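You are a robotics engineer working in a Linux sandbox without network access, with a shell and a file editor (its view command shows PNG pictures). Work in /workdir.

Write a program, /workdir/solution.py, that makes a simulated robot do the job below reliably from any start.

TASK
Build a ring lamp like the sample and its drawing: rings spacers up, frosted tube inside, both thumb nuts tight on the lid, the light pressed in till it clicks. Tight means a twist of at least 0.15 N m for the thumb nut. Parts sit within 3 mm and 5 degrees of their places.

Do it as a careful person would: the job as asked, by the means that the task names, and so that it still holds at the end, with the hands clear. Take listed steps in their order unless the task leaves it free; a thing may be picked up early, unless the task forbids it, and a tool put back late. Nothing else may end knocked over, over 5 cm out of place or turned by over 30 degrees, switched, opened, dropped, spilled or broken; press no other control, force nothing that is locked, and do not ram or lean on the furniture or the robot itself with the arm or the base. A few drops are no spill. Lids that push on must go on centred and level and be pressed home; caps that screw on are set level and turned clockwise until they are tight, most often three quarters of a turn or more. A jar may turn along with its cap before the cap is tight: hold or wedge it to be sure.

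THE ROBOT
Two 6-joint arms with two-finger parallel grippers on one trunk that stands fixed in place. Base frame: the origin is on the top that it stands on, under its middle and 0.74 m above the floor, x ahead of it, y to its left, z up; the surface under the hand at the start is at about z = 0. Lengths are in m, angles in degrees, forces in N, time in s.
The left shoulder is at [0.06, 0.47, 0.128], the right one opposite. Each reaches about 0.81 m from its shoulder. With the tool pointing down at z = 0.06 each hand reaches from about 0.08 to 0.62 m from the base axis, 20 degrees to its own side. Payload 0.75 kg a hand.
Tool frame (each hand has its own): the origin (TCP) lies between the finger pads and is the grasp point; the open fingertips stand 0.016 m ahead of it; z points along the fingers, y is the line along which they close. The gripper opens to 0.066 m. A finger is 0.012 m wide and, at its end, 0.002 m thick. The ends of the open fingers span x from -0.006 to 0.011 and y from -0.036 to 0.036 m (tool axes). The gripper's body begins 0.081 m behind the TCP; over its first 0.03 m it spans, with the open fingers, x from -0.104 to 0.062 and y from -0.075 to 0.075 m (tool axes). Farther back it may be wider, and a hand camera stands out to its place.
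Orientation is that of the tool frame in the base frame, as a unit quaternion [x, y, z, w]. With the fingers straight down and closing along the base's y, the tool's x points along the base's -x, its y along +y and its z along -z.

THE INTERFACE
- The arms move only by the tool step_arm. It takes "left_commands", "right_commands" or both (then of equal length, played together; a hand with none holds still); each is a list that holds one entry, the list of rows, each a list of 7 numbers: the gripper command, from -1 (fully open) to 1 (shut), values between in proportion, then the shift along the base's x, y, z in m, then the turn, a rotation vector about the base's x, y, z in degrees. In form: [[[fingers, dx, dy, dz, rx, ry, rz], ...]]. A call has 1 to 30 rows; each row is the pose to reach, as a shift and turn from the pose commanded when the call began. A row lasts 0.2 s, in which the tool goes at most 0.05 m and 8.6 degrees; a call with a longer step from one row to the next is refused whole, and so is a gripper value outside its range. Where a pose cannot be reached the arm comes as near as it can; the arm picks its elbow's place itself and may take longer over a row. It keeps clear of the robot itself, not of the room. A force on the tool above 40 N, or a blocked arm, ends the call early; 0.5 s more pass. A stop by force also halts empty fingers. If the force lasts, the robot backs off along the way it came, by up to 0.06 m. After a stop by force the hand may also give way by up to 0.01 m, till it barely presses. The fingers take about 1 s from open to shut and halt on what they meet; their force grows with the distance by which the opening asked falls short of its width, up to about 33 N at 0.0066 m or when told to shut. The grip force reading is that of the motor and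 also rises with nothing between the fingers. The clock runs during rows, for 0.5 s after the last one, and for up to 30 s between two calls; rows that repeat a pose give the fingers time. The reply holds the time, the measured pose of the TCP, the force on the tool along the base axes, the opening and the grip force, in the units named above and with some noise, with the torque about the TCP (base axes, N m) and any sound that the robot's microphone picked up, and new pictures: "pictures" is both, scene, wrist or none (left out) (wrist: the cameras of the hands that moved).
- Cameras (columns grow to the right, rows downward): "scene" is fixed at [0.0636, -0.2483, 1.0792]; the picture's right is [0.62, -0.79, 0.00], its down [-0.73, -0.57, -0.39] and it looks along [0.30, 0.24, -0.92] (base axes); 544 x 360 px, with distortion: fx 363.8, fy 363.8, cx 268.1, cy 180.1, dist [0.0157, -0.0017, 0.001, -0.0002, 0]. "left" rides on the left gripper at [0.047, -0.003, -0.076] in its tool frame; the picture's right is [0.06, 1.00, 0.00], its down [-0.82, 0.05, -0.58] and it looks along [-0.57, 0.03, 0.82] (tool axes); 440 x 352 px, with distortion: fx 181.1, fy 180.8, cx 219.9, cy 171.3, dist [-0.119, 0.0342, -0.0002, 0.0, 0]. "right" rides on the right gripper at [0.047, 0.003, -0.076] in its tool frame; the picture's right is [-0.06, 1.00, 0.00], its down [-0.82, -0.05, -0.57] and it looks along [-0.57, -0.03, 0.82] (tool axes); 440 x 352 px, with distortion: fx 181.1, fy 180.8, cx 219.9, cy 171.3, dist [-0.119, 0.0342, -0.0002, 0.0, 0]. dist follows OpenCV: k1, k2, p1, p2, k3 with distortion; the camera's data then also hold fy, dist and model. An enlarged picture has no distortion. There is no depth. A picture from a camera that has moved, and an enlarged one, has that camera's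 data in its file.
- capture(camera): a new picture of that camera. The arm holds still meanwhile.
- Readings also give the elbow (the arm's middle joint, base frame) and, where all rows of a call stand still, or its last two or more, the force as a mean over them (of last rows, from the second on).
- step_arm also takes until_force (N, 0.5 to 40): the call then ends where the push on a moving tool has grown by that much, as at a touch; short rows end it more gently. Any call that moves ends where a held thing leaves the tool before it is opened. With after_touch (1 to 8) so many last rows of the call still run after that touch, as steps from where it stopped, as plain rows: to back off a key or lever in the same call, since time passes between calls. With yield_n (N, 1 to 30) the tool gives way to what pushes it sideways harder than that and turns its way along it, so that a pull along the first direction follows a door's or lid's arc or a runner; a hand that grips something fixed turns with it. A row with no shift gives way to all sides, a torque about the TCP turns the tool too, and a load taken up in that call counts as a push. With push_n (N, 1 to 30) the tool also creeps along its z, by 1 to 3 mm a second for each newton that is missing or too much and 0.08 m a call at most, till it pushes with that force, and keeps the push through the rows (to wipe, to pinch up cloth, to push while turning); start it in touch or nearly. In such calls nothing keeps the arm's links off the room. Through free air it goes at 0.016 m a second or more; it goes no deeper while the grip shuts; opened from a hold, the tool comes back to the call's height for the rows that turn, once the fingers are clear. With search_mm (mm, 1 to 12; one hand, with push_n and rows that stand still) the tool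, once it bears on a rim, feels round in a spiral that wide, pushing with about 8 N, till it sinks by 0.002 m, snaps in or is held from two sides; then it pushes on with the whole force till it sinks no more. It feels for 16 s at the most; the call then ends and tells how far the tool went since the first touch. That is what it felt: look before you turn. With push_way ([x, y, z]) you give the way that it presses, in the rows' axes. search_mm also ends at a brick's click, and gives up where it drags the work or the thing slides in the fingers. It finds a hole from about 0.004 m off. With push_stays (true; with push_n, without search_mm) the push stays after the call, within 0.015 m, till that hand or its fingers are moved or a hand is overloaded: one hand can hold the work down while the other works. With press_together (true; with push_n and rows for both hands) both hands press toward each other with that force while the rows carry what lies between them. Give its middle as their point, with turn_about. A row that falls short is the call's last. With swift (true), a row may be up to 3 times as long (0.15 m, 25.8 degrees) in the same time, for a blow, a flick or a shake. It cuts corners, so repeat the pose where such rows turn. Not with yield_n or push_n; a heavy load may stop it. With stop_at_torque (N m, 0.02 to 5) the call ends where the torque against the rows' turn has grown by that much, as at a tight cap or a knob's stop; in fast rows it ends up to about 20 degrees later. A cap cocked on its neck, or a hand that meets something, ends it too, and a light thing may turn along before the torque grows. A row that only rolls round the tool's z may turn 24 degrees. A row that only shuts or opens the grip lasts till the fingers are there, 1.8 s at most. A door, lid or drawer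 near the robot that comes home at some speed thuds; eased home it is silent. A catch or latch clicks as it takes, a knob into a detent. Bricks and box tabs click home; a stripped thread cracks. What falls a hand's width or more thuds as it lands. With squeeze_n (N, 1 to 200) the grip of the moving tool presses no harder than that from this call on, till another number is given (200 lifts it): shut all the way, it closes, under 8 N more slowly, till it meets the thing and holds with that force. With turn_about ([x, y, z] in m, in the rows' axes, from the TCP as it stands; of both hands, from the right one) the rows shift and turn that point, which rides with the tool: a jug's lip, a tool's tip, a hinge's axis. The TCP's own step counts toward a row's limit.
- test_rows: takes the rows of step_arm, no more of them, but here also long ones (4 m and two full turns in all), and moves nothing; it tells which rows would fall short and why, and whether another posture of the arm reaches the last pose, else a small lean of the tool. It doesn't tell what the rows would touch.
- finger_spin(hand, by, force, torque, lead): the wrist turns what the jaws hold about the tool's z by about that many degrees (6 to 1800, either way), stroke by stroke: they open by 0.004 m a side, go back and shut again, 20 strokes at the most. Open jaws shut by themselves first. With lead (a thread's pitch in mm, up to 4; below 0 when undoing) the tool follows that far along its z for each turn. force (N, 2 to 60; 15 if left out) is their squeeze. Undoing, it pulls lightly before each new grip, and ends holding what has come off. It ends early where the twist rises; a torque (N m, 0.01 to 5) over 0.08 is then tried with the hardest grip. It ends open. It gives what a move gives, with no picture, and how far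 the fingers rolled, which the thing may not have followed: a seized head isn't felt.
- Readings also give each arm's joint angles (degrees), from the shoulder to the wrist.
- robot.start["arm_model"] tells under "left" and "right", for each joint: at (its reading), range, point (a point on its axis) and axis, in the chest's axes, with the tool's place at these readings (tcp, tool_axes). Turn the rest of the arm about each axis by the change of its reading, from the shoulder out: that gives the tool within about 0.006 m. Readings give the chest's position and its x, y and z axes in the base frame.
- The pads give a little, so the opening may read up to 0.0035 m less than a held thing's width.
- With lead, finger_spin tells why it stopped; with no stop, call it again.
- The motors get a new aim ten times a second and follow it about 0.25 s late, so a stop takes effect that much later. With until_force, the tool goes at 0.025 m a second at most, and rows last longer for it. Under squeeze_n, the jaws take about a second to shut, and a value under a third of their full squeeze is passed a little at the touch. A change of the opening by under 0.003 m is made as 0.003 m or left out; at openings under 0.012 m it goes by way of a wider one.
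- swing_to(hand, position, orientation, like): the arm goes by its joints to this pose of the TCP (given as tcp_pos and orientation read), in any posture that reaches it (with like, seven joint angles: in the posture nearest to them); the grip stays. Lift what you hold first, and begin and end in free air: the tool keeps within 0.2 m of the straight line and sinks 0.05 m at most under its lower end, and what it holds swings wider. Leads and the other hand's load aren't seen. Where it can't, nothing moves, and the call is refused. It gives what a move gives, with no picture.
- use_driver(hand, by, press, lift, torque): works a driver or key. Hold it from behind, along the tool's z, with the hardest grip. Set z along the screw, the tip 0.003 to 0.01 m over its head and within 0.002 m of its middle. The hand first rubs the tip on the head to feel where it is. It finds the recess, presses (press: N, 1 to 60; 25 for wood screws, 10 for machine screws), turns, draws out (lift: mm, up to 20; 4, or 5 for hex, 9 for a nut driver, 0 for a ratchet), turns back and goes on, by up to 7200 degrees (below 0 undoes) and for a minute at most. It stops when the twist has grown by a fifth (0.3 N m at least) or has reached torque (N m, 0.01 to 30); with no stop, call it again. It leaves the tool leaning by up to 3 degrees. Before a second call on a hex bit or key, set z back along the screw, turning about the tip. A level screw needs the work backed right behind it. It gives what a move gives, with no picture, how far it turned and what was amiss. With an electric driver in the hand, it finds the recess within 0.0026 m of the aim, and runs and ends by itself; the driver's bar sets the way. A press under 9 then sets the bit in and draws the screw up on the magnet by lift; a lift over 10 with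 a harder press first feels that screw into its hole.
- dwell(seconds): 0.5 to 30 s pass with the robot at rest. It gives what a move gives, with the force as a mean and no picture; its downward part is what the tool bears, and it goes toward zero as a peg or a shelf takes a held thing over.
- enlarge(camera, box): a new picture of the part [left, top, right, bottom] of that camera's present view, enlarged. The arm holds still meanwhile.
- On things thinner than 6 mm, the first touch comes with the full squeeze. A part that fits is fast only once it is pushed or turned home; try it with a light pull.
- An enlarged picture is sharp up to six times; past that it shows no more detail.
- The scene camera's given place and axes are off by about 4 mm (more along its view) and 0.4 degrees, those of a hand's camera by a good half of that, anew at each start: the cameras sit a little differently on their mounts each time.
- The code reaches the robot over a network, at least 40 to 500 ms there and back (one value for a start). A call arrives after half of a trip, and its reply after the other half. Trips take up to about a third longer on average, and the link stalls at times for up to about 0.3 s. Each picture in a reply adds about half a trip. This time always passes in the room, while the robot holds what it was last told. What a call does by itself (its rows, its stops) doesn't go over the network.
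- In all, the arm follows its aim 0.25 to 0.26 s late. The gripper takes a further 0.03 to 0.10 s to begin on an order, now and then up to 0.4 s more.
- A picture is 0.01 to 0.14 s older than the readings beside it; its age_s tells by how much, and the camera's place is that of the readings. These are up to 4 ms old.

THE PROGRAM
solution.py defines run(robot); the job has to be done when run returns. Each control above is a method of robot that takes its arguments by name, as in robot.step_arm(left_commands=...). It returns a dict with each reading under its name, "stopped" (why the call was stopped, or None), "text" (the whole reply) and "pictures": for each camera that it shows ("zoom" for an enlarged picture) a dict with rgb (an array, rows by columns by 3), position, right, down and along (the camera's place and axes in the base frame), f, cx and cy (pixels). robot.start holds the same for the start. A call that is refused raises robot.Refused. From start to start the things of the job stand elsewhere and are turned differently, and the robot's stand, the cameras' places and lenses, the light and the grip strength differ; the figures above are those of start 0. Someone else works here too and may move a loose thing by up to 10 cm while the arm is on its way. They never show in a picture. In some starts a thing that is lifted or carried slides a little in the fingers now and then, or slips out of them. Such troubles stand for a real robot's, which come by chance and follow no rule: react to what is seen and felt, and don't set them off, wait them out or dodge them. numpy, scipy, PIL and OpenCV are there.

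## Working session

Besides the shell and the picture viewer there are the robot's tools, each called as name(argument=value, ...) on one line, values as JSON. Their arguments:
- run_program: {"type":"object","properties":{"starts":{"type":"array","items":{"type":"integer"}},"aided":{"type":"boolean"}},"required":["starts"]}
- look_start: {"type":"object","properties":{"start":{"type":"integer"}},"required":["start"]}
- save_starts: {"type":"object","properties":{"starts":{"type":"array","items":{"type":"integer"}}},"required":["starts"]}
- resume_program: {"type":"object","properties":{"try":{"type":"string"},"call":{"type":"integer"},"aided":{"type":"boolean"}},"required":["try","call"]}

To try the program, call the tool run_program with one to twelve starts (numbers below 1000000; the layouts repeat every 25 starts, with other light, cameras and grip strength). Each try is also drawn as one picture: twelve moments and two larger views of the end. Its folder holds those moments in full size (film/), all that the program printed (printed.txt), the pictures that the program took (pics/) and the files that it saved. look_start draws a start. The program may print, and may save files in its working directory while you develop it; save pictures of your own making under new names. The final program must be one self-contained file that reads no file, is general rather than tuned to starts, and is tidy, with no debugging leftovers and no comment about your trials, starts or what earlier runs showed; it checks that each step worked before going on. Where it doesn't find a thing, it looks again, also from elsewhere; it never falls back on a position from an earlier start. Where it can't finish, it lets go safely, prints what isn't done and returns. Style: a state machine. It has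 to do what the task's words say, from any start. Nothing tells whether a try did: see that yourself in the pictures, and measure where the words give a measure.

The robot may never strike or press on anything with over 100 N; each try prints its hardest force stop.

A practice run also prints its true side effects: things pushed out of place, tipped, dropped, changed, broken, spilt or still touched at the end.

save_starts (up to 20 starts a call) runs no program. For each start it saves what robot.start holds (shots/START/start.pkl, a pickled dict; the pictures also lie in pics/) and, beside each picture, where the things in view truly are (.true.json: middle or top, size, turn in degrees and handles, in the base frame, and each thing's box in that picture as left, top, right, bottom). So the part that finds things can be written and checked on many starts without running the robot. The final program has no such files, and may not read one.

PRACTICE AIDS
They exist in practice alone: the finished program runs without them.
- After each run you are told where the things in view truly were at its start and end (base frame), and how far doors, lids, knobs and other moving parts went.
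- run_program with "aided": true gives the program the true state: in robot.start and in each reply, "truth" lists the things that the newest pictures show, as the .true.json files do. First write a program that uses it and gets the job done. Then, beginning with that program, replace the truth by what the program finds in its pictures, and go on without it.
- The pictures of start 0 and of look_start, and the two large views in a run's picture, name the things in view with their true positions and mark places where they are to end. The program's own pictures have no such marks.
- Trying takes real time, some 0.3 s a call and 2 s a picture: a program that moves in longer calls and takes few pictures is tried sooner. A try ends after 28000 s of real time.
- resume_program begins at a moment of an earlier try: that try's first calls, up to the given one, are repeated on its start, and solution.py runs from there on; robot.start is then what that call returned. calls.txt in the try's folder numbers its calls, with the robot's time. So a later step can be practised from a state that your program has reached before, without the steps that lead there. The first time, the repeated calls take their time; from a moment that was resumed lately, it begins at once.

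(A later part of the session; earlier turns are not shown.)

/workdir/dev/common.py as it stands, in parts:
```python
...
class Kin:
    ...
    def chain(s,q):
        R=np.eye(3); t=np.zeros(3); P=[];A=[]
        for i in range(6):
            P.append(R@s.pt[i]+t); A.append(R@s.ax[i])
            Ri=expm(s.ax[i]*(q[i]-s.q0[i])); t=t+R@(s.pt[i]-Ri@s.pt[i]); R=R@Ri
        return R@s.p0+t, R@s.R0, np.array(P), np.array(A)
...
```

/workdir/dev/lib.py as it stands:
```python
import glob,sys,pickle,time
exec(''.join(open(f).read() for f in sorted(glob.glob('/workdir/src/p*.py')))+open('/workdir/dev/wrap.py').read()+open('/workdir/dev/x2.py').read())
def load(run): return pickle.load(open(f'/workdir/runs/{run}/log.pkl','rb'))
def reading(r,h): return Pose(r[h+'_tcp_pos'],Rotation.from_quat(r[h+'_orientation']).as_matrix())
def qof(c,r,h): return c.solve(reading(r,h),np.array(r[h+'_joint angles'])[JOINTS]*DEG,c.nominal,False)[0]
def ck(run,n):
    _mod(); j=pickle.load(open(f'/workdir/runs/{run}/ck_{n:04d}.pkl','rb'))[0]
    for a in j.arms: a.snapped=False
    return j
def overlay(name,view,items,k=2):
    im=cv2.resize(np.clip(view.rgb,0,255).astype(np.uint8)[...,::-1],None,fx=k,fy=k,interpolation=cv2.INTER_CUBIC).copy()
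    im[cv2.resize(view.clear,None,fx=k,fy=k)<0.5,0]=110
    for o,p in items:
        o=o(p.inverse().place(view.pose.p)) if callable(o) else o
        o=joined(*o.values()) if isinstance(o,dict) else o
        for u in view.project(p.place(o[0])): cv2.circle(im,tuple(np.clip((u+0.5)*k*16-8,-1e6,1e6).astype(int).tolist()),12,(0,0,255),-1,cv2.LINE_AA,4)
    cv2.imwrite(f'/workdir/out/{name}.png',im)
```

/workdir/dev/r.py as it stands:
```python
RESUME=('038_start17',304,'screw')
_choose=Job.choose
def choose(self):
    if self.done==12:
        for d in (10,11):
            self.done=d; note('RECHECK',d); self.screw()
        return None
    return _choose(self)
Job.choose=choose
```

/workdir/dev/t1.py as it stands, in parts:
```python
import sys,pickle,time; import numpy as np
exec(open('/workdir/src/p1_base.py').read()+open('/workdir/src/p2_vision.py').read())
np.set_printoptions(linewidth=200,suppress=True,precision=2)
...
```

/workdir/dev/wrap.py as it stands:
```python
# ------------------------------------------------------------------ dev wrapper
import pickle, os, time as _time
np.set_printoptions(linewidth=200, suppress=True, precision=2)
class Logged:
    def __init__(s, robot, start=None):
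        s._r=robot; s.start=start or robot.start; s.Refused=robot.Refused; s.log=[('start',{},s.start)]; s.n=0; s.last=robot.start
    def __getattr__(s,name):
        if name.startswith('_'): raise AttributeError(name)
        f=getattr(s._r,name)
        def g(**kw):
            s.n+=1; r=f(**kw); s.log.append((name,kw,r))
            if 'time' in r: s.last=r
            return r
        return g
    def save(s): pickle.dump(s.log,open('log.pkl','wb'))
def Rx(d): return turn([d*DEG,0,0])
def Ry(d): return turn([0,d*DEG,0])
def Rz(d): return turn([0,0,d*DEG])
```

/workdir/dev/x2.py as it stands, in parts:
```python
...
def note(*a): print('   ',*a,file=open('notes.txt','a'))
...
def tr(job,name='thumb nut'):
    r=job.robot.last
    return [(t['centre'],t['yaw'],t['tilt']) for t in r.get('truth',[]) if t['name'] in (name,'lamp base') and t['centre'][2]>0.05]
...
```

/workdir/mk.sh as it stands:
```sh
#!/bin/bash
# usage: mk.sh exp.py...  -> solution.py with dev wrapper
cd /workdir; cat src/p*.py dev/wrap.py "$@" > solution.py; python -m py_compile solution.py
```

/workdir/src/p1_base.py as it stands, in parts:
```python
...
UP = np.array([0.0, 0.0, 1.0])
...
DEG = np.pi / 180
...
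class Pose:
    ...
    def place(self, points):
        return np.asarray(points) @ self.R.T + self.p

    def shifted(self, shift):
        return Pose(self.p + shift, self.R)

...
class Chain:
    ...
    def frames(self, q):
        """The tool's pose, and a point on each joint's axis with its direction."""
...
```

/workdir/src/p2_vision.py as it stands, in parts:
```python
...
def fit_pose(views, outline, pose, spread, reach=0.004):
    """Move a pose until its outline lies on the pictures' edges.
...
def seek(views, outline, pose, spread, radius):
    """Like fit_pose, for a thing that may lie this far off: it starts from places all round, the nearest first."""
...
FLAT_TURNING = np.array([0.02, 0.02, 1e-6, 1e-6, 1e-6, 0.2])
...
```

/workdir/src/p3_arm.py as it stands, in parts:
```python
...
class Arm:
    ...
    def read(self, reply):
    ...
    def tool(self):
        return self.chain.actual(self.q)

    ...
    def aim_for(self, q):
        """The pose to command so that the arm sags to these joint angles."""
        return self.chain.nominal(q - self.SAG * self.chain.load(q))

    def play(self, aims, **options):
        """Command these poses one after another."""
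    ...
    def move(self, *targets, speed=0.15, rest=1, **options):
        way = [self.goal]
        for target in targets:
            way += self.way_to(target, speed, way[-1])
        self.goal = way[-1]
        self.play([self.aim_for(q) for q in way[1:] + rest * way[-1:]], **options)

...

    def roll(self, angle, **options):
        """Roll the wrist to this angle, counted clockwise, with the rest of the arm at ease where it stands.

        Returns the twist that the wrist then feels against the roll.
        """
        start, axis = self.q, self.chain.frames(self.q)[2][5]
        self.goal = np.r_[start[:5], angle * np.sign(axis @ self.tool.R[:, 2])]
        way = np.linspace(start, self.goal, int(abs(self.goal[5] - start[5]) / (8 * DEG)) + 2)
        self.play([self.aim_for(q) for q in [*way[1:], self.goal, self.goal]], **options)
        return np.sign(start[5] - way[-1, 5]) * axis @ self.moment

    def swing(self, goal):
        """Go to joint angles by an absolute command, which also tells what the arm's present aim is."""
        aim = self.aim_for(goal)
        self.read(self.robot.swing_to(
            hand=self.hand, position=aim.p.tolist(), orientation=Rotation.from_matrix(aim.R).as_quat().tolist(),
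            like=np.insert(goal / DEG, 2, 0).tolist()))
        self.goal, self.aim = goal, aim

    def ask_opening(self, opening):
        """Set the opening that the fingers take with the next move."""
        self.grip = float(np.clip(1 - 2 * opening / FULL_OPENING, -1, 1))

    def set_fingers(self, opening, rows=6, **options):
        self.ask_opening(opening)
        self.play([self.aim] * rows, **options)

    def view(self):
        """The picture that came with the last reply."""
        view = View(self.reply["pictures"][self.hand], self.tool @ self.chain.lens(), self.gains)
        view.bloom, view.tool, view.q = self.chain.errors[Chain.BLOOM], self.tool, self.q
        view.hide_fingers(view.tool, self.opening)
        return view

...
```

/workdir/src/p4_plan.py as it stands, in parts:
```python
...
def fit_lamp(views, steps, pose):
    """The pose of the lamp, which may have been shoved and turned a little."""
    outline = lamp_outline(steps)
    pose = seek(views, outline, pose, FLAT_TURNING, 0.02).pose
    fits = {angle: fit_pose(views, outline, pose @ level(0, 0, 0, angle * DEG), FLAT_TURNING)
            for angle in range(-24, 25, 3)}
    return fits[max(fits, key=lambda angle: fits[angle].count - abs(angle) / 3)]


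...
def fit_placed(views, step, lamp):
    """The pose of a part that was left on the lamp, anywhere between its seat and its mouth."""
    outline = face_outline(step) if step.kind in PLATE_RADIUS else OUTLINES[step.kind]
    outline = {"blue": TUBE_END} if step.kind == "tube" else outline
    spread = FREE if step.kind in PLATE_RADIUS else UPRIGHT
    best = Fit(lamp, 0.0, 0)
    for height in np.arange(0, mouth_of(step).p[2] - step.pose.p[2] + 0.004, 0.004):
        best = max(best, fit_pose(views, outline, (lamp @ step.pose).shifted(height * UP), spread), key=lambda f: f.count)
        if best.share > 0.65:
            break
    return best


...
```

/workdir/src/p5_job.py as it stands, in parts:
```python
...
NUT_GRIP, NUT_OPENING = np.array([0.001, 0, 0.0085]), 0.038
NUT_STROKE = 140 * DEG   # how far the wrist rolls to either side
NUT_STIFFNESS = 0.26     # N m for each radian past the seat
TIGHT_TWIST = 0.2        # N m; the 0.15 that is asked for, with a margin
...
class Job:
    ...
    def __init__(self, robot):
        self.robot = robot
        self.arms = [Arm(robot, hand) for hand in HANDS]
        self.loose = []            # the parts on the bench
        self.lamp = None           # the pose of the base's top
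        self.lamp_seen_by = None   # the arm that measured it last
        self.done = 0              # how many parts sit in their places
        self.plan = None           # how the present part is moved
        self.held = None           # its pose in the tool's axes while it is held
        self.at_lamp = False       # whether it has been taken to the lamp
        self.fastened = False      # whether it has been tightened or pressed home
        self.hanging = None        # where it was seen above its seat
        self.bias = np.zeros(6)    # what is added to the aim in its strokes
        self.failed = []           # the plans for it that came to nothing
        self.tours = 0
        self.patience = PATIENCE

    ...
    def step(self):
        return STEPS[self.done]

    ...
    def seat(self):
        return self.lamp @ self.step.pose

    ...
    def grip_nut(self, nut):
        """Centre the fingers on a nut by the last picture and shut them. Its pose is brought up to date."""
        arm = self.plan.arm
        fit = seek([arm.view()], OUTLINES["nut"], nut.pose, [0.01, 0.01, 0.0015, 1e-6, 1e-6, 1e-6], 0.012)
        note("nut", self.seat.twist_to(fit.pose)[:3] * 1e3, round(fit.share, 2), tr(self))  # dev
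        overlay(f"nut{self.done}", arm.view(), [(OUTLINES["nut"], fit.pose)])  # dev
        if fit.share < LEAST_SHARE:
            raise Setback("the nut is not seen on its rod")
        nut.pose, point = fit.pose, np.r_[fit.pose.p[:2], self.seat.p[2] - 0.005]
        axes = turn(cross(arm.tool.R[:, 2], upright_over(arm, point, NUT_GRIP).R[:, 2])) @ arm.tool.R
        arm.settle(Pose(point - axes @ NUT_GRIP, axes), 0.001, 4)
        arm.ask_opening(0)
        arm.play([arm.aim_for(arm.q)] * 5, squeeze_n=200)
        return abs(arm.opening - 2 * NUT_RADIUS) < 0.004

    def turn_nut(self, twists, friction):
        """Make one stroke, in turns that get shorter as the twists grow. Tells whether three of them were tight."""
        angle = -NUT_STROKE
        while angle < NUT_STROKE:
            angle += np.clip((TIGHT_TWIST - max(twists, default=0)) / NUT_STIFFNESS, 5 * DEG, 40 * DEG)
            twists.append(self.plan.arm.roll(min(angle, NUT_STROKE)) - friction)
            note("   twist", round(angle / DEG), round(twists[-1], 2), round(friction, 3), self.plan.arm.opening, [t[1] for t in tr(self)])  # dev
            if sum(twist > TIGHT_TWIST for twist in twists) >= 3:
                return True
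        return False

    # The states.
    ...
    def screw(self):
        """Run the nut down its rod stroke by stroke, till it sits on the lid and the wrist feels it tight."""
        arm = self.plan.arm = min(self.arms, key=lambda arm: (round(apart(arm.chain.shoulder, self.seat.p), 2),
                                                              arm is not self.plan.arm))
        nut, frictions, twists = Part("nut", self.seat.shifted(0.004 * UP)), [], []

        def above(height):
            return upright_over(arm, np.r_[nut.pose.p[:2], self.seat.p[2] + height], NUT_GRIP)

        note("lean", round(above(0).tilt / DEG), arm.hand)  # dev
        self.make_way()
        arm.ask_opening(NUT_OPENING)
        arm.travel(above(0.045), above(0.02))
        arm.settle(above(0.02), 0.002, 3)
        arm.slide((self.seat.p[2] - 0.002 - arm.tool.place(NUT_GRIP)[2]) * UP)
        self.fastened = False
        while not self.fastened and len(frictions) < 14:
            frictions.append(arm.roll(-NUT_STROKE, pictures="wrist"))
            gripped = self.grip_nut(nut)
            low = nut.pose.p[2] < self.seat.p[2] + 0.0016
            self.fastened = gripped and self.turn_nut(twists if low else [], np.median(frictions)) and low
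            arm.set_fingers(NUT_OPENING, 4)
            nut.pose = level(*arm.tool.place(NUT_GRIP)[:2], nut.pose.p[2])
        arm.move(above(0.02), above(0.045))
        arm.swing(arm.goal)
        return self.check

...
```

```bash
cd /workdir; python - <<'E'
import sys; __name__='x'; exec(open('/workdir/dev/lib.py').read())
L=load('040_start17'); j=ck('038_start17',304); a=j.arms[0]
for n in list(range(5,34))+list(range(112,127)):
    name,kw,r=L[n]; a.read(r); rows=kw.get(a.hand+'_commands',[[[0]*7]])[0]
    print(n+304,len(rows),np.array(rows[-1][1:4])*1e3,'grip',a.tool.place(NUT_GRIP)*1e3,'q6',(a.q[5]/DEG).round(),'w',a.opening,'F',a.force,[(t['centre'],t['tilt']) for t in r.get('truth',[]) if 'nut' in t['name'] and t['centre'][2]>0.05])
E
```

```text
309 6 [  0.44  -0.74 -19.87] grip [327.28  59.37 162.47] q6 -1.0 w 0.0388 F [ 7.  -9.2  1.3] [([0.331, 0.057, 0.16], 0)]
310 20 [ 2.83  0.47 -2.92] grip [327.84  57.54 162.78] q6 140.0 w 0.0388 F [ 2.  -3.1  0.4] [([0.331, 0.057, 0.16], 0)]
311 2 [-1.13  1.87 -3.82] grip [326.96  59.14 155.41] q6 140.0 w 0.0388 F [ 5.5 -9.1  1. ] [([0.331, 0.057, 0.16], 0)]
312 2 [-0.46  0.62  2.07] grip [326.44  59.86 155.54] q6 140.0 w 0.0388 F [ 4.2 -5.  -0.9] [([0.331, 0.057, 0.16], 0)]
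313 2 [-0.06  0.06  1.96] grip [325.62  60.21 157.8 ] q6 140.0 w 0.0388 F [ 0.3 -2.3 -2.1] [([0.331, 0.057, 0.16], 0)]
314 5 [-0.16 -0.43 -5.13] grip [326.09  60.4  158.09] q6 140.0 w 0.022 F [-2.   2.3  0.1] [([0.331, 0.057, 0.161], 0)]
315 7 [0.66 0.13 0.49] grip [325.98  59.76 159.65] q6 100.0 w 0.022 F [ 3.9 -6.4  1.3] [([0.331, 0.057, 0.162], 0)]
316 8 [ 0.38 -1.    1.86] grip [326.16  59.73 160.7 ] q6 60.0 w 0.022 F [ 2.4 -4.3  0.6] [([0.331, 0.057, 0.164], 0)]
317 8 [ 0.31 -0.66  1.27] grip [326.49  61.28 161.21] q6 20.0 w 0.022 F [-1.   0.9 -1.8] [([0.332, 0.059, 0.164], 0)]
318 8 [0.08 0.91 0.47] grip [327.23  60.56 163.64] q6 -20.0 w 0.022 F [ 1.9 -2.3  0.4] [([0.332, 0.058, 0.166], 0)]
319 7 [ 0.06 -0.85  2.39] grip [327.37  61.01 163.79] q6 -60.0 w 0.022 F [-2.1  3.4 -2.9] [([0.333, 0.058, 0.167], 0)]
320 7 [-0.54  0.64 -0.15] grip [328.03  59.9  165.3 ] q6 -100.0 w 0.022 F [ 0.7 -1.4  0.4] [([0.333, 0.057, 0.168], 0)]
321 8 [ 0.21 -0.44  1.33] grip [327.78  59.48 165.26] q6 -140.0 w 0.022 F [ 1.4 -2.6 -0.1] [([0.333, 0.057, 0.168], 0)]
322 3 [-0.28  0.11 -0.1 ] grip [327.35  60.18 165.26] q6 -140.0 w 0.022 F [-1.5  2.6 -2.2] [([0.332, 0.057, 0.168], 0)]
323 4 [0. 0. 0.] grip [327.17  60.38 167.58] q6 -140.0 w 0.038 F [-3.6  5.1 -3.2] [([0.331, 0.057, 0.16], 0)]
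324 19 [-0.19  0.7   2.82] grip [326.12  61.19 168.16] q6 12.0 w 0.038 F [-1.3  1.9 -1.8] [([0.331, 0.057, 0.16], 0)]
325 18 [-0.22  0.44 -0.58] grip [326.82  59.5  169.08] q6 140.0 w 0.038 F [ 0.8 -0.7  0.2] [([0.331, 0.057, 0.16], 0)]
326 2 [-0.33  0.55 -8.87] grip [326.36  59.8  158.29] q6 140.0 w 0.038 F [ 4.5 -6.6  1.7] [([0.331, 0.057, 0.16], 0)]
327 5 [ 0.56 -0.91 -0.42] grip [326.25  60.63 158.22] q6 140.0 w 0.0211 F [-2.6  1.3  0.3] [([0.331, 0.057, 0.16], 0)]
328 7 [0.06 0.72 0.06] grip [326.43  60.48 160.26] q6 100.0 w 0.0211 F [ 1.4 -3.4  0.7] [([0.331, 0.057, 0.162], 0)]
329 8 [ 0.67 -0.49  2.34] grip [326.47  60.13 162.  ] q6 60.0 w 0.0211 F [ 1.9 -1.9  0.1] [([0.331, 0.058, 0.164], 0)]
330 8 [ 0.2  -0.94  1.98] grip [326.45  60.62 163.24] q6 20.0 w 0.0211 F [ 0.4 -0.1  0.7] [([0.331, 0.058, 0.166], 0)]
331 8 [-0.33 -0.08  1.29] grip [326.56  61.29 163.27] q6 -20.0 w 0.0211 F [-2.4  2.4 -2.5] [([0.332, 0.059, 0.166], 0)]
332 8 [-0.5   0.39 -0.16] grip [327.4   61.01 163.48] q6 -60.0 w 0.0211 F [ 1.1 -1.8 -0.5] [([0.333, 0.059, 0.166], 0)]
333 8 [ 0.16 -0.06 -0.01] grip [328.04  60.12 163.4 ] q6 -100.0 w 0.0211 F [ 1.7 -3.5  0.8] [([0.334, 0.058, 0.166], 0)]
334 8 [ 0.24 -0.28 -0.27] grip [328.32  59.67 164.14] q6 -140.0 w 0.0211 F [ 0.1 -0.1 -0.8] [([0.334, 0.057, 0.166], 1)]
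335 4 [0. 0. 0.] grip [328.1   59.87 164.24] q6 -140.0 w 0.0382 F [ 1.2 -0.2  0.1] [([0.364, 0.048, 0.155], 180)]
336 19 [0.46 0.06 1.36] grip [327.15  60.38 164.81] q6 12.0 w 0.0382 F [ 0.7 -1.9 -0.1] []
337 18 [-0.22  0.45 -0.58] grip [327.56  57.83 166.19] q6 139.0 w 0.0382 F [ 3.4 -4.6  2.2] []
416 20 [ 3.33 -0.31 -1.68] grip [327.9   56.88 162.33] q6 140.0 w 0.0382 F [ 0.2  1.2 -1. ] [([0.331, 0.057, 0.16], 0)]
417 2 [-1.3   2.96 -3.47] grip [326.86  57.86 154.54] q6 140.0 w 0.0382 F [ 5.  -8.5  2.1] [([0.331, 0.057, 0.16], 0)]
418 2 [-0.47  2.19  2.76] grip [326.06  58.75 156.34] q6 140.0 w 0.0382 F [  5.9 -10.    0.7] [([0.331, 0.057, 0.16], 0)]
419 2 [0.17 1.47 1.32] grip [326.03  60.49 158.28] q6 140.0 w 0.0382 F [ 5.8 -9.3  1.9] [([0.331, 0.057, 0.16], 0)]
420 5 [-0.21 -2.81 -4.03] grip [326.22  60.59 159.49] q6 140.0 w 0.0226 F [-2.   3.2  0.9] [([0.331, 0.057, 0.162], 0)]
421 7 [0.34 0.05 1.4 ] grip [327.1  59.7 161.5] q6 100.0 w 0.0226 F [ 2.2 -3.3  1. ] [([0.332, 0.057, 0.164], 0)]
422 8 [ 1.37 -1.19  2.38] grip [327.25  59.65 162.42] q6 60.0 w 0.0226 F [-0.7  1.1 -1.3] [([0.332, 0.057, 0.165], 1)]
423 8 [ 0.31 -0.67  1.17] grip [327.43  59.86 161.97] q6 20.0 w 0.0226 F [ 1.9 -4.   0.6] [([0.332, 0.058, 0.164], 1)]
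424 8 [-0.1  -0.42 -0.39] grip [328.25  60.11 162.57] q6 -20.0 w 0.0226 F [-2.   0.3 -1.1] [([0.333, 0.058, 0.165], 1)]
425 8 [0.19 0.   0.47] grip [328.48  60.04 162.99] q6 -60.0 w 0.0226 F [-1.5  0.1 -1.2] [([0.334, 0.058, 0.165], 1)]
426 7 [-0.45  0.15  0.17] grip [329.03  59.55 163.11] q6 -100.0 w 0.0226 F [ 0.1 -1.1  0.1] [([0.335, 0.057, 0.165], 1)]
427 8 [ 0.14  0.12 -0.1 ] grip [328.56  58.91 162.86] q6 -140.0 w 0.0226 F [ 0.7 -1.7 -0.8] [([0.334, 0.056, 0.165], 1)]
428 4 [0. 0. 0.] grip [328.06  59.85 163.4 ] q6 -140.0 w 0.0376 F [-2.6  2.9 -3. ] [([0.349, 0.055, 0.158], 90)]
429 19 [-0.53  0.56  0.73] grip [326.49  59.33 164.45] q6 11.0 w 0.0376 F [ 0.3 -2.8  0. ] []
430 18 [-0.22  0.45 -0.58] grip [327.21  59.09 164.22] q6 140.0 w 0.0376 F [-2.5  3.4 -2. ] []
```

```bash
cd /workdir; cat > dev/w10.py <<'E'
import sys,pickle,numpy as np
np.set_printoptions(precision=1,suppress=True)
for run in sys.argv[1:]:
    L=pickle.load(open(f'/workdir/runs/{run}/log.pkl','rb'))
    for h in ('left','right'):
        d=[];first=[]
        for n in range(2,len(L)-1):
            rows=L[n][1].get(h+'_commands'); r2=L[n+1][1].get(h+'_commands')
            if not rows or not r2: continue
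            rows=np.array(rows[0])
            if rows[-1][6]>140 and abs(rows[-1][0]+0.15)<0.02 and r2[0][-1][6]>100:
                d.append((np.array(L[n+1][2][h+'_tcp_pos'])-L[n-1][2][h+'_tcp_pos'])*1e3)
        if len(d)>3: print(run,h,'mean',np.mean(d,0),'zmin/max %.1f %.1f'%(np.min(d,0)[2],np.max(d,0)[2]),len(d))
E
python dev/w10.py 038_start{8,10,12,14,15,16,17,23} 037_start{3,4,6,7,10,13}
```

```text
038_start8 left mean [0.4 0.4 1.3] zmin/max -2.9 4.5 14
038_start10 left mean [-0.   0.6  0.7] zmin/max -1.0 3.1 14
038_start12 left mean [-0.4  0.8 -0.4] zmin/max -1.9 0.2 8
038_start12 right mean [-0.3  0.1 -1.1] zmin/max -3.0 1.1 8
038_start14 left mean [ 0.5 -0.2  1.1] zmin/max -0.1 2.7 8
038_start14 right mean [-1.1 -0.3 -0.3] zmin/max -2.6 1.3 8
038_start15 left mean [0.2 0.1 0.8] zmin/max -0.1 1.5 7
038_start15 right mean [ 0.3 -0.2  1.4] zmin/max -0.2 3.6 7
038_start16 left mean [-0.   0.2  0.8] zmin/max 0.1 1.1 7
038_start16 right mean [-0.4  0.4 -0.2] zmin/max -0.6 0.7 7
038_start17 left mean [0.3 0.5 0.5] zmin/max -0.6 1.9 9
038_start17 right mean [-0.3 -0.4  1.9] zmin/max -0.3 4.2 7
038_start23 left mean [-0.9  0.5 -0.5] zmin/max -1.6 1.3 8
038_start23 right mean [ 0.6 -0.1 -0.6] zmin/max -3.8 2.0 8
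037_start3 left mean [0.2 0.2 0.5] zmin/max -0.5 1.6 7
037_start3 right mean [-0.2  0.2  1. ] zmin/max -1.2 3.0 6
037_start4 left mean [ 0.3 -0.1  0.8] zmin/max 0.4 1.3 7
037_start4 right mean [-0.1  0.3  0.9] zmin/max -0.5 2.0 7
037_start6 left mean [0.1 0.3 0.9] zmin/max -0.9 2.2 7
037_start6 right mean [-1.4  0.6 -0.2] zmin/max -1.3 0.5 7
037_start7 left mean [ 0.6 -0.2  2. ] zmin/max 0.1 4.5 7
037_start7 right mean [-0.3 -0.7  0.8] zmin/max -0.2 1.5 7
037_start10 left mean [ 0.   0.1 -0. ] zmin/max -2.4 1.5 8
037_start13 left mean [ 0.1  0.5 -0.1] zmin/max -0.8 1.3 7
037_start13 right mean [-0.2 -0.1 -1.5] zmin/max -2.7 -0.3 7
```

```bash
cd /workdir; cat > dev/ed.py <<'E'
def sub(p,a,b):
    s=open(p).read(); assert s.count(a)==1,(p,a,s.count(a)); open(p,'w').write(s.replace(a,b))
def between(p,a,b,new):
    s=open(p).read(); i=s.index(a); j=s.index(b,i); open(p,'w').write(s[:i]+new+s[j:])
B,V,A,P,J=['/workdir/src/'+n+'.py' for n in ('p1_base','p2_vision','p3_arm','p4_plan','p5_job')]
E
python - <<'E'
exec(open('/workdir/dev/ed.py').read())
between(A,'    def roll(','    def swing(','''    def roll(self, angle, **options):
        """Roll the wrist to this angle, counted clockwise. Returns the twist that it then feels against the roll."""
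        start, axis = self.goal, self.chain.frames(self.q)[2][5]
        self.goal = end = np.r_[start[:5], angle * np.sign(axis @ self.tool.R[:, 2])]
        way = np.linspace(start, end, int(abs(end[5] - start[5]) / (8 * DEG)) + 2)
        self.play([self.aim_for(q) for q in [*way[1:], end, end]], **options)
        return np.sign(start[5] - end[5]) * axis @ self.moment

''')
sub(A,'''    def view(self):''','''    def ease(self, opening, **options):
        """Set the fingers, with the arm at ease where it stands."""
        self.ask_opening(opening)
        self.goal = self.q
        self.play([self.aim_for(self.q)] * 5, **options)

    def view(self):''')
sub(J,'''        arm.ask_opening(0)
        arm.play([arm.aim_for(arm.q)] * 5, squeeze_n=200)
''','''        arm.ease(0, squeeze_n=200)
''')
between(J,'''        """Make one stroke, in turns''','''            note("   twist"''','''        """Make one stroke, in turns that get shorter as the twists grow. Tells whether three of them were tight.

        The hand bears lightly on the nut meanwhile, so that its thread takes.
        """
        arm, angle = self.plan.arm, -NUT_STROKE
        arm.move(arm.tool.shifted(-0.006 * UP))
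        while angle < NUT_STROKE - 3 * DEG:
            angle += np.clip((TIGHT_TWIST - max(twists, default=0)) / NUT_STIFFNESS, 5 * DEG, 40 * DEG)
            twists.append(arm.roll(min(angle, NUT_STROKE)) - friction)
''')
sub(J,'''            arm.set_fingers(NUT_OPENING, 4)
''','''            arm.ease(NUT_OPENING)
''')
sub(J,'''        self.fastened = False
        while not''','''        arm.ease(NUT_OPENING)
        self.fastened = False
        while not''')
sub(J,'''self.plan.arm.opening, [t[1] for t in tr(self)])''','''arm.opening, round(arm.tool.place(NUT_GRIP)[2] * 1e3 - self.seat.p[2] * 1e3, 1), [t[1] for t in tr(self)])''')
E
./mk.sh dev/x2.py dev/r.py
```

```text
(no output)
```

resume_program(try="038_start17", call=304, aided=true)

```text
start 17: the program ran to its end; ended at 2509 s after 536 calls; force stops 0; side effects: none; picture: runs/041_start17/film.png
truly, at the start (base frame, m): lamp base middle [0.329, 0.021, 0.078], turned -93.0 degrees; frosted tube middle [0.445, -0.438, 0.055], turned -117.0 degrees; lamp lid middle [0.364, 0.469, 0.005], turned 6.0 degrees; small lamp ring middle [0.263, -0.135, 0.007], turned -91.0 degrees; medium lamp ring middle [0.199, 0.337, 0.007], turned -110.0 degrees; large lamp ring middle [0.47, -0.139, 0.007], turned -68.0 degrees; widest lamp ring middle [0.45, 0.21, 0.007], turned -2.0 degrees; widest lamp ring middle [0.242, -0.312, 0.007], turned -113.0 degrees; large lamp ring middle [0.445, 0.392, 0.007], turned -37.0 degrees; medium lamp ring middle [0.494, -0.308, 0.007], turned -54.0 degrees; small lamp ring middle [0.299, 0.167, 0.007], turned -167.0 degrees; thumb nut middle [0.229, 0.03, 0.008], turned -87.0 degrees; thumb nut middle [0.192, -0.026, 0.008], turned -76.0 degrees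; lamp light middle [0.352, -0.078, 0.018], turned -61.0 degrees
truly, at the end (base frame, m): lamp base middle [0.315, 0.015, 0.078], turned -117.0 degrees; frosted tube middle [0.315, 0.013, 0.081], turned -173.0 degrees; lamp lid middle [0.314, 0.014, 0.142], turned 64.0 degrees; small lamp ring middle [0.315, 0.014, 0.131], turned -116.0 degrees; medium lamp ring middle [0.315, 0.015, 0.047], turned 64.0 degrees; large lamp ring middle [0.314, 0.015, 0.103], turned 64.0 degrees; widest lamp ring middle [0.315, 0.015, 0.089], turned -116.0 degrees; widest lamp ring middle [0.315, 0.015, 0.075], turned -116.0 degrees; large lamp ring middle [0.315, 0.014, 0.061], turned 63.0 degrees; medium lamp ring middle [0.315, 0.015, 0.117], turned -116.0 degrees; small lamp ring middle [0.315, 0.015, 0.033], turned 63.0 degrees; thumb nut middle [0.299, -0.017, 0.155], turned 39.0 degrees; thumb nut middle [0.331, 0.047, 0.155], turned 33.0 degrees; lamp light middle [0.163, -0.2, 0.018], turned 44.0 degrees; large engraved plate middle [0.195, -0.78, 0.064], turned -90.0 degrees; large drilled plate middle [0.327, -0.78, 0.057], turned -90.0 degrees
Setback: the nut is not seen on its rod
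Setback: no nut is to be seen
Setback: no nut is to be seen
Setback: no nut is to be seen
Not done: these parts are not in place: nut, light
cpu 125
```

```bash
cd /workdir; python - <<'E'
import glob
f=sorted(glob.glob('/workdir/runs/0*_start17'))[-1]; print(f)
out=''
for l in open(f+'/notes.txt'):
    w=l.split()
    if w[0]=='twist': out+=f' {w[2]}'+(f'({w[-1][:-1]},z{w[5]},w{w[4][3:]})' if float(w[2])>0.1 or w[1] in('140',) else '')
    else: out+='\n'+l.rstrip()[:150]
print(out)
E
```

```text
/workdir/runs/041_start17

[304] t=984 step 10 screw
    lean 0 left
    nut [-0.67  1.11  4.12] 0.85 [([0.329, 0.021, 0.078], -93.0, 0), ([0.331, 0.057, 0.16], 25.0, 0)] 0.02 -0.01 0.02 -0.04 0.04 0.02 -0.01 -0.07
    nut [-0.64  1.51  3.93] 0.88 [([0.33, 0.021, 0.078], -93.0, 0), ([0.331, 0.057, 0.16], 98.0, 0)] 0.05 0.05 0.01 0.02 0.04 0.02 0.03 0.03 -0.01
    nut [-0.7   1.78  3.02] 0.92 [([0.33, 0.021, 0.078], -93.0, 0), ([0.331, 0.057, 0.159], -174.0, 0)] 0.06 0.04 0.05 0.03 0.03 0.06 0.05 0.03 0.04
    nut [-0.87  1.64  2.43] 0.88 [([0.33, 0.021, 0.078], -93.0, 0), ([0.331, 0.057, 0.158], -85.0, 0)] 0.04 0.03 0.04 0.01 0.04 0.07 0.04 -0.01 0.02
    nut [-0.66  1.81  1.7 ] 0.81 [([0.33, 0.021, 0.078], -93.0, 0), ([0.331, 0.057, 0.157], 6.0, 0)] 0.04 -0.0 0.05 -0.01 0.02 0.03 0.06 0.03 0.01
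    nut [-0.75  1.76  0.79] 0.82 [([0.33, 0.021, 0.078], -93.0, 0), ([0.331, 0.057, 0.157], 96.0, 0)] 0.02 0.04 0.05 -0.01 0.04 0.03 -0.02 0.03
    nut [-0.72  1.75  0.23] 0.85 [([0.33, 0.021, 0.078], -93.0, 0), ([0.331, 0.057, 0.156], -173.0, 0)] 0.01 -0.0 0.02 0.02 0.04 0.01 -0.01 0.03 0.05
    nut [-0.62  1.49 -0.55] 0.82 [([0.33, 0.021, 0.078], -93.0, 0), ([0.331, 0.057, 0.155], -84.0, 0)] 0.02 0.05 0.03 0.02 0.05 0.14(91.0,z-8.2,w212) 0.22(78.0,z-8.2,w212) 0.2(73.0,z-8.2,w212) 0.2(69.0,z-8.2,w212) 0.24(64.0,z-8.2,w214)
[449] t=1254 step 10 check
    lamp [ 0.09  1.24  0.   -0.   -0.    1.68] 0.59 254 [([0.33, 0.022, 0.078], -92.0, 0)] -91.9
    placed [ 0.57  0.28 -2.17 -0.   -0.    0.  ] 0.77 111
[451] t=1262 step 11 choose
    plan right nut [0.   5.09 3.59] [ 116.4  -116.4    20.53] [ 0.32 -0.01  0.17] [1.78 0.8  0.49]
[453] t=1272 step 11 inspect
    lamp [ 0.13  0.02 -0.   -0.    0.    0.02] 0.72 304 [([0.33, 0.022, 0.078], -92.0, 0)] -91.8
[455] t=1283 step 11 pick
    before [ 0.1  -0.33 -0.85 -0.04 -0.04 -0.  ] 0.9 65
    before [ 0.02 -0.14  0.27 -0.07 -0.04 -0.  ] 0.78 56
    opening 0.0214 0.0236 [-0.01 -1.49 -1.03 -0.49 -0.2  -0.11]
[464] t=1306 step 11 bring
    in hand [ 0.08 -0.22  0.92 -0.   -0.   -0.  ] 0.93 43
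    lamp [ 0.13  0.2   0.    0.    0.   -0.  ] 0.56 102
[468] t=1321 step 11 set_on
    stroke 9.0 0 [ 1.74 -1.04 14.55  0.44 -0.45 -0.16] [0. 0. 0. 0. 0. 0.] [1.3 2.7 2.1]
    stroke 9.0 14 [ 0.74 -0.77  9.52 -0.18 -0.06 -0.41] [-1.56  0.93 -5.   -0.4   0.4   0.15] [1.8 2.2 1.7]
    stroke -5.0 0 [-0.13 -0.24 -3.18  0.1  -0.1  -0.2 ] [-2.01  1.4  -5.3  -0.29  0.44  0.39] [2.2 1.8 4.8]
[473] t=1331 step 11 screw
    lean 0 right
    nut [-0.25 -0.13  4.99] 0.76 [([0.33, 0.022, 0.078], -92.0, 0), ([0.329, -0.014, 0.16], 4.0, 0), ([0.331, 0.058, 0.155], 64.0, 0)] 0.04 0.05 0.03 0.06 0.05 0.08 0.01 0.05 0.05
    nut [-0.18  0.03  4.7 ] 0.74 [([0.33, 0.022, 0.078], -92.0, 0), ([0.329, -0.014, 0.16], 78.0, 0), ([0.331, 0.058, 0.155], 64.0, 0)] 0.04 0.06 0.01 0.04 0.01 0.03 0.05 0.05 0.05
    nut [-0.35 -0.27  3.77] 0.82 [([0.33, 0.022, 0.078], -92.0, 0), ([0.329, -0.014, 0.159], 165.0, 0), ([0.331, 0.058, 0.155], 64.0, 0)] 0.05 0.04 0.07 0.08 0.04 0.03 0.02 0.04 0.08 0.06
    nut [ 0.   -0.17  2.8 ] 0.82 [([0.33, 0.022, 0.078], -92.0, 0), ([0.329, -0.014, 0.158], -105.0, 0), ([0.332, 0.058, 0.155], 64.0, 0)] 0.06 0.06 0.09 0.06 0.03 0.04 0.06 0.07 0.01 0.04 0.09
    nut [-0.02  0.05  2.1 ] 0.76 [([0.33, 0.022, 0.078], -92.0, 0), ([0.329, -0.014, 0.157], -16.0, 0), ([0.332, 0.058, 0.155], 64.0, 0)] -0.02 0.02 0.04 0.04 0.0 0.04 0.04 0.02
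    nut [-0.08 -0.23  1.34] 0.82 [([0.33, 0.022, 0.078], -92.0, 0), ([0.329, -0.014, 0.157], 74.0, 0), ([0.332, 0.058, 0.155], 64.0, 0)] 0.07 0.04 -0.0 0.06 0.04 0.06 0.03 0.01 0.05 0.02
    nut [-0.61 -3.1   0.3 ] 0.78 [([0.333, 0.018, 0.078], -97.0, 0), ([0.328, -0.017, 0.156], 165.0, 0), ([0.338, 0.054, 0.155], 59.0, 0)] 0.02 0.04 0.03 -0.0 0.02 0.01 0.01 0.03 0.03 0.03
    nut [-0.79 -3.29 -0.53] 0.84 [([0.333, 0.018, 0.078], -97.0, 0), ([0.328, -0.017, 0.155], -105.0, 0), ([0.338, 0.054, 0.155], 59.0, 0)] 0.03 0.02 -0.0 0.02 0.03 0.09 0.19(59.0,z-6.8,w212) 0.27(59.0,z-6.6,w212) 0.27(59.0,z-6.6,w212) 0.33(59.0,z-6.6,w214)
[623] t=1605 step 11 check
    lamp [ 2.86 -3.66 -0.   -0.    0.   -5.17] 0.67 353 [([0.333, 0.018, 0.078], -98.0, 0)] -97.0
    placed [ 0.38  1.05 -2.55 -0.   -0.   -0.  ] 0.69 100
[625] t=1614 step 12 choose
    RECHECK 10
    lean 0 left
    nut [ 0.17  0.6  -1.22] 0.88 [([0.333, 0.018, 0.078], -98.0, 0), ([0.328, -0.017, 0.155], 58.0, 0), ([0.338, 0.054, 0.155], 59.0, 0)] 0.14(52.0,z-6.8,w226) 0.06 0.22(41.0,z-6.6,w212) 0.25(36.0,z-6.6,w214) 0.21(31.0,z-6.5,w214)
    RECHECK 11
    lean 0 right
    nut [-13.17  -3.18   3.77] 0.24 [([0.315, 0.015, 0.078], -117.0, 0), ([0.299, -0.017, 0.155], 39.0, 0), ([0.331, 0.047, 0.155], 33.0, 0)]
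    SETBACK the nut is not seen on its rod
[656] t=1674 step 11 recover
[664] t=1692 step 11 search
    seen light 0.94 [ 160.5  -199.11   36.  ] [-0. -0.  0.] 0.78 253
[704] t=1866 step 11 choose
    SETBACK no nut is to be seen
[704] t=1866 step 11 recover
[708] t=1900 step 11 search
    seen light 0.94 [ 160.29 -198.71   36.  ] [-0. -0. -0.] 0.82 363
[748] t=2075 step 11 choose
    SETBACK no nut is to be seen
[748] t=2075 step 11 recover
[752] t=2104 step 11 search
    seen light 0.93 [ 160.12 -198.56   36.  ] [ 0. -0.  0.] 0.85 345
[792] t=2279 step 11 choose
    SETBACK no nut is to be seen
[792] t=2279 step 11 recover
[796] t=2307 step 11 search
    seen light 0.96 [ 160.48 -199.33   36.  ] [-0.  0. -0.] 0.83 284
[836] t=2480 step 11 recover
```

```bash
cd /workdir; python - <<'E'
import sys; __name__='x'; exec(open('/workdir/dev/lib.py').read())
L=load('041_start17'); j=ck('038_start17',304)
for a,rng in ((j.arms[0],range(108,144)),(j.arms[1],range(298,318))):
  for n in rng:
    name,kw,r=L[n]; a.read(r); rows=kw.get(a.hand+'_commands',[[[0]*7]])[0]
    print(n+304,len(rows),np.array(rows[-1][1:4])*1e3,'tipz-lid %.1f'%(a.tool.place((0,0,0.016))[2]*1e3-147),'q6',(a.q[5]/DEG).round(),'w',a.opening,'F',a.force)
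E
```

```text
412 18 [-0.23  0.45 -0.59] tipz-lid 2.0 q6 139.0 w 0.0382 F [-2.   4.5 -2.7]
413 2 [0.19 0.46 1.22] tipz-lid 6.7 q6 140.0 w 0.0382 F [-4.9  7.4 -1.5]
414 2 [ 0.25 -0.15 -2.58] tipz-lid 5.2 q6 140.0 w 0.0382 F [-6.4  7.3 -2.7]
415 2 [ 0.15  0.49 -1.4 ] tipz-lid 5.4 q6 139.0 w 0.0382 F [-3.1  4.9  0.1]
416 2 [-0.16  0.58 -1.48] tipz-lid 4.9 q6 139.0 w 0.0382 F [ 1.3 -1.5  2.3]
417 5 [ 0.16 -1.39  7.11] tipz-lid 5.0 q6 140.0 w 0.0221 F [-2.3  3.1  0.5]
418 3 [-0.47  0.5  -6.03] tipz-lid 5.1 q6 139.0 w 0.0214 F [ 2.2 -6.6  8. ]
419 7 [ 0.14 -0.06  0.15] tipz-lid 4.9 q6 108.0 w 0.0214 F [-2.8  2.   0.9]
420 7 [ 0.1  -0.13  0.19] tipz-lid 4.7 q6 75.0 w 0.0214 F [-0.7  1.4  1.6]
421 7 [ 0.03 -0.15  0.16] tipz-lid 4.6 q6 42.0 w 0.0212 F [-5.2  7.5 -0.5]
422 7 [-0.05 -0.13  0.08] tipz-lid 4.5 q6 10.0 w 0.0212 F [ 2.6 -3.6  6.7]
423 7 [-0.11 -0.07 -0.02] tipz-lid 4.5 q6 -23.0 w 0.0212 F [-2.7  2.7  0.7]
424 7 [-0.14  0.02 -0.12] tipz-lid 4.4 q6 -56.0 w 0.0212 F [-2.6  5.3 -0.2]
425 7 [-0.12  0.1  -0.18] tipz-lid 4.3 q6 -89.0 w 0.0212 F [-1.2  0.8 -0.4]
426 7 [-0.07  0.14 -0.18] tipz-lid 4.1 q6 -121.0 w 0.0212 F [-0.9  0.   2.1]
427 5 [-0.01  0.09 -0.08] tipz-lid 4.2 q6 -140.0 w 0.0212 F [-1.6  1.2  2.7]
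428 5 [ 0.23 -0.31  5.29] tipz-lid 4.1 q6 -140.0 w 0.0382 F [-1.3  3.6 -1.9]
429 19 [ 0.46 -0.26  0.57] tipz-lid 6.4 q6 12.0 w 0.0382 F [ 3.1 -5.3  1.2]
430 18 [-0.23  0.45 -0.58] tipz-lid 6.6 q6 140.0 w 0.0382 F [-1.4  1.8 -0.5]
431 2 [-0.49  0.69 -2.46] tipz-lid 6.5 q6 140.0 w 0.0382 F [-0.8  2.9 -0.5]
432 2 [-0.73  0.53 -2.39] tipz-lid 5.9 q6 140.0 w 0.0382 F [-2.   3.9 -0.6]
433 2 [ 0.16  0.05 -1.93] tipz-lid 5.5 q6 140.0 w 0.0382 F [0.9 0.8 1.7]
434 2 [-0.08  0.36 -1.6 ] tipz-lid 1.7 q6 140.0 w 0.0382 F [-4.3  5.7 -1.4]
435 5 [-0.26  0.91  5.6 ] tipz-lid 1.2 q6 140.0 w 0.0221 F [-1.5  3.6  0.3]
436 3 [ 1.53 -0.1  -6.46] tipz-lid 1.2 q6 140.0 w 0.0221 F [ 1.9 -3.4  8.7]
437 7 [ 0.14 -0.06  0.15] tipz-lid 0.9 q6 108.0 w 0.0214 F [ 1.8 -3.7  4.2]
438 7 [ 0.1  -0.13  0.18] tipz-lid 0.7 q6 75.0 w 0.0214 F [ 5.  -7.8  7.2]
439 7 [ 0.03 -0.15  0.16] tipz-lid 0.7 q6 42.0 w 0.0214 F [-0.7  0.7 -0.2]
440 7 [-0.05 -0.13  0.08] tipz-lid 0.6 q6 9.0 w 0.0212 F [ 1.6 -3.1  0.2]
441 7 [-0.11 -0.07 -0.02] tipz-lid 0.3 q6 -23.0 w 0.0212 F [ 2.6 -4.5  3.2]
442 7 [-0.14  0.02 -0.11] tipz-lid 0.3 q6 -56.0 w 0.0212 F [-3.6  3.8 -0.9]
443 4 [-0.06  0.03 -0.07] tipz-lid 0.3 q6 -69.0 w 0.0212 F [-2.1  2.3 -0.3]
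444 3 [-0.02  0.02 -0.03] tipz-lid 0.3 q6 -74.0 w 0.0212 F [ 1.4 -4.2  3.2]
445 3 [-0.02  0.02 -0.03] tipz-lid 0.4 q6 -79.0 w 0.0212 F [ 3.3 -6.   4.7]
446 3 [-0.02  0.02 -0.03] tipz-lid 0.3 q6 -84.0 w 0.0214 F [ 0.1 -3.4  3.4]
447 5 [-1.62 -3.09  5.35] tipz-lid 0.4 q6 -84.0 w 0.0383 F [-3.1  4.1 -2.4]
602 5 [-0.03 -0.05 -0.1 ] tipz-lid 4.5 q6 140.0 w 0.0212 F [ -5.1 -10.3   0.6]
603 5 [ 0.4  -1.35  5.34] tipz-lid 4.5 q6 140.0 w 0.0382 F [-0.8 -0.1 -0.5]
604 19 [-0.08  0.21  0.55] tipz-lid 6.1 q6 -12.0 w 0.0382 F [-1.3 -0.8  0.2]
605 18 [-0.04 -0.23 -0.56] tipz-lid 4.4 q6 -139.0 w 0.0382 F [-1.6 -2.5 -3.1]
606 2 [-1.13  1.12 -0.69] tipz-lid 5.3 q6 -140.0 w 0.0382 F [0.7 0.1 0.3]
607 2 [-0.24  0.41 -1.48] tipz-lid 5.2 q6 -140.0 w 0.0382 F [2.8 5.  1.7]
608 2 [-0.14 -0.55 -1.39] tipz-lid 2.7 q6 -140.0 w 0.0382 F [3.7 6.8 1.3]
609 5 [0.46 0.55 1.9 ] tipz-lid 2.6 q6 -140.0 w 0.0223 F [3.  4.4 2.1]
610 3 [-0.1  -0.41 -6.1 ] tipz-lid 2.5 q6 -140.0 w 0.0222 F [-5.1 -7.6 -0.1]
611 6 [-0.02  0.05  0.13] tipz-lid 2.3 q6 -111.0 w 0.0212 F [1.7 2.3 4.3]
612 6 [-0.    0.06  0.16] tipz-lid 2.6 q6 -84.0 w 0.0212 F [0.8 0.3 1.1]
613 6 [0.02 0.06 0.15] tipz-lid 2.4 q6 -55.0 w 0.0212 F [6.4 8.8 6.5]
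614 6 [0.04 0.05 0.1 ] tipz-lid 2.3 q6 -26.0 w 0.0212 F [2.9 1.9 1.2]
615 6 [0.05 0.02 0.03] tipz-lid 2.2 q6 2.0 w 0.0212 F [-1.8 -3.3  0.2]
616 6 [ 0.04 -0.01 -0.04] tipz-lid 1.8 q6 31.0 w 0.0212 F [2.  1.9 2. ]
617 5 [ 0.03 -0.03 -0.09] tipz-lid 1.7 q6 54.0 w 0.0212 F [3.5 2.1 3.7]
618 3 [ 0.   -0.01 -0.02] tipz-lid 1.9 q6 59.0 w 0.0212 F [-0.5 -4.4  0.2]
619 3 [ 0.   -0.01 -0.02] tipz-lid 1.9 q6 64.0 w 0.0212 F [-1.6 -3.5 -0.8]
620 3 [ 0.   -0.01 -0.03] tipz-lid 1.9 q6 69.0 w 0.0214 F [-1.5 -4.2 -0.5]
621 5 [ 2.27 -0.37  5.31] tipz-lid 2.9 q6 69.0 w 0.0383 F [2.2 3.7 1.7]
```

```bash
cd /workdir; python - <<'E'
exec(open('/workdir/dev/ed.py').read())
sub(J,'self.seat.p[2] - 0.005]','self.seat.p[2] - 0.002]')
sub(J,'(self.seat.p[2] - 0.002 - arm.tool.place(NUT_GRIP)[2])','(self.seat.p[2] + 0.001 - arm.tool.place(NUT_GRIP)[2])')
sub(J,'arm.tool.shifted(-0.006 * UP)','arm.tool.shifted(-0.008 * UP)')
sub(J,'''Tells whether three of them were tight.

        The hand bears lightly on the nut meanwhile, so that its thread takes.
''','''Tells whether the nut is tight.

        The hand bears lightly on the nut, so that its thread takes and the lamp keeps still. Where the lamp
        turns along or the fingers slip all the same, a lesser twist that is felt again and again will do.
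''')
sub(J,'''            if sum(twist > TIGHT_TWIST for twist in twists) >= 3:
''','''            if np.sum(np.greater(twists, TIGHT_TWIST)) >= 3 or np.sum(np.greater(twists, 0.85 * TIGHT_TWIST)) >= 7:
''')
sub(P,'''        best = max(best, fit_pose(views, outline, (lamp @ step.pose).shifted(height * UP), spread), key=lambda f: f.count)
''','''        fit = fit_pose(views, outline, (lamp @ step.pose).shifted(height * UP), spread)
        best = max(best, fit, key=lambda f: f.count)
''')
sub(P,'seek(views, outline, pose, FLAT_TURNING, 0.02).pose','seek(views, outline, pose, FLAT_TURNING, 0.028).pose')
sub(P,'range(-24, 25, 3)','range(-39, 40, 3)')
E
cat > dev/nuts.py <<'E'
import sys
for run in sys.argv[1:]:
    out=[];cur=None
    for l in open(f'/workdir/runs/{run}/notes.txt'):
        w=l.split()
        if w[0].startswith('['):
            if cur: print(run,cur['h'],'strokes',cur['n'],'base',cur['b0'],'->',cur['b'],'last',' '.join(cur['t'][-8:]))
            cur=dict(h='',n=0,t=[],b0=None,b=None) if w[-1]=='screw' else None
        elif cur and w[0]=='lean': cur['h']=w[2][0]+w[1]
        elif cur and w[0]=='nut': cur['n']+=1
        elif cur and w[0]=='twist':
            b=w[6].strip('[],') if len(w)>6 else ''; cur['b0']=cur['b0'] or b; cur['b']=b; cur['t'].append(w[2][1:]+'/'+b[:-2])
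E
cat > dev/sum.sh <<'E'
#!/bin/bash
cd /workdir; for d in runs/$1_start*; do echo "== $d $(grep '^\[' $d/notes.txt | tail -1)"; awk '/^\[/{k=$4" "$5} /stroke/{c[k]++} END{for(x in c) if(c[x]>(x~/sink/?26:7)) printf "%s:%d  ",x,c[x]}' $d/notes.txt; grep -E "SETBACK|reseat" $d/notes.txt | tr '\n' ';'; echo; python dev/nuts.py ${d#runs/} | cut -d' ' -f2-; done
E
chmod +x dev/sum.sh; ./mk.sh dev/x2.py; rm -f runs/03[0-3]_*/log.pkl runs/02*/log.pkl
```

```text
(no output)
```

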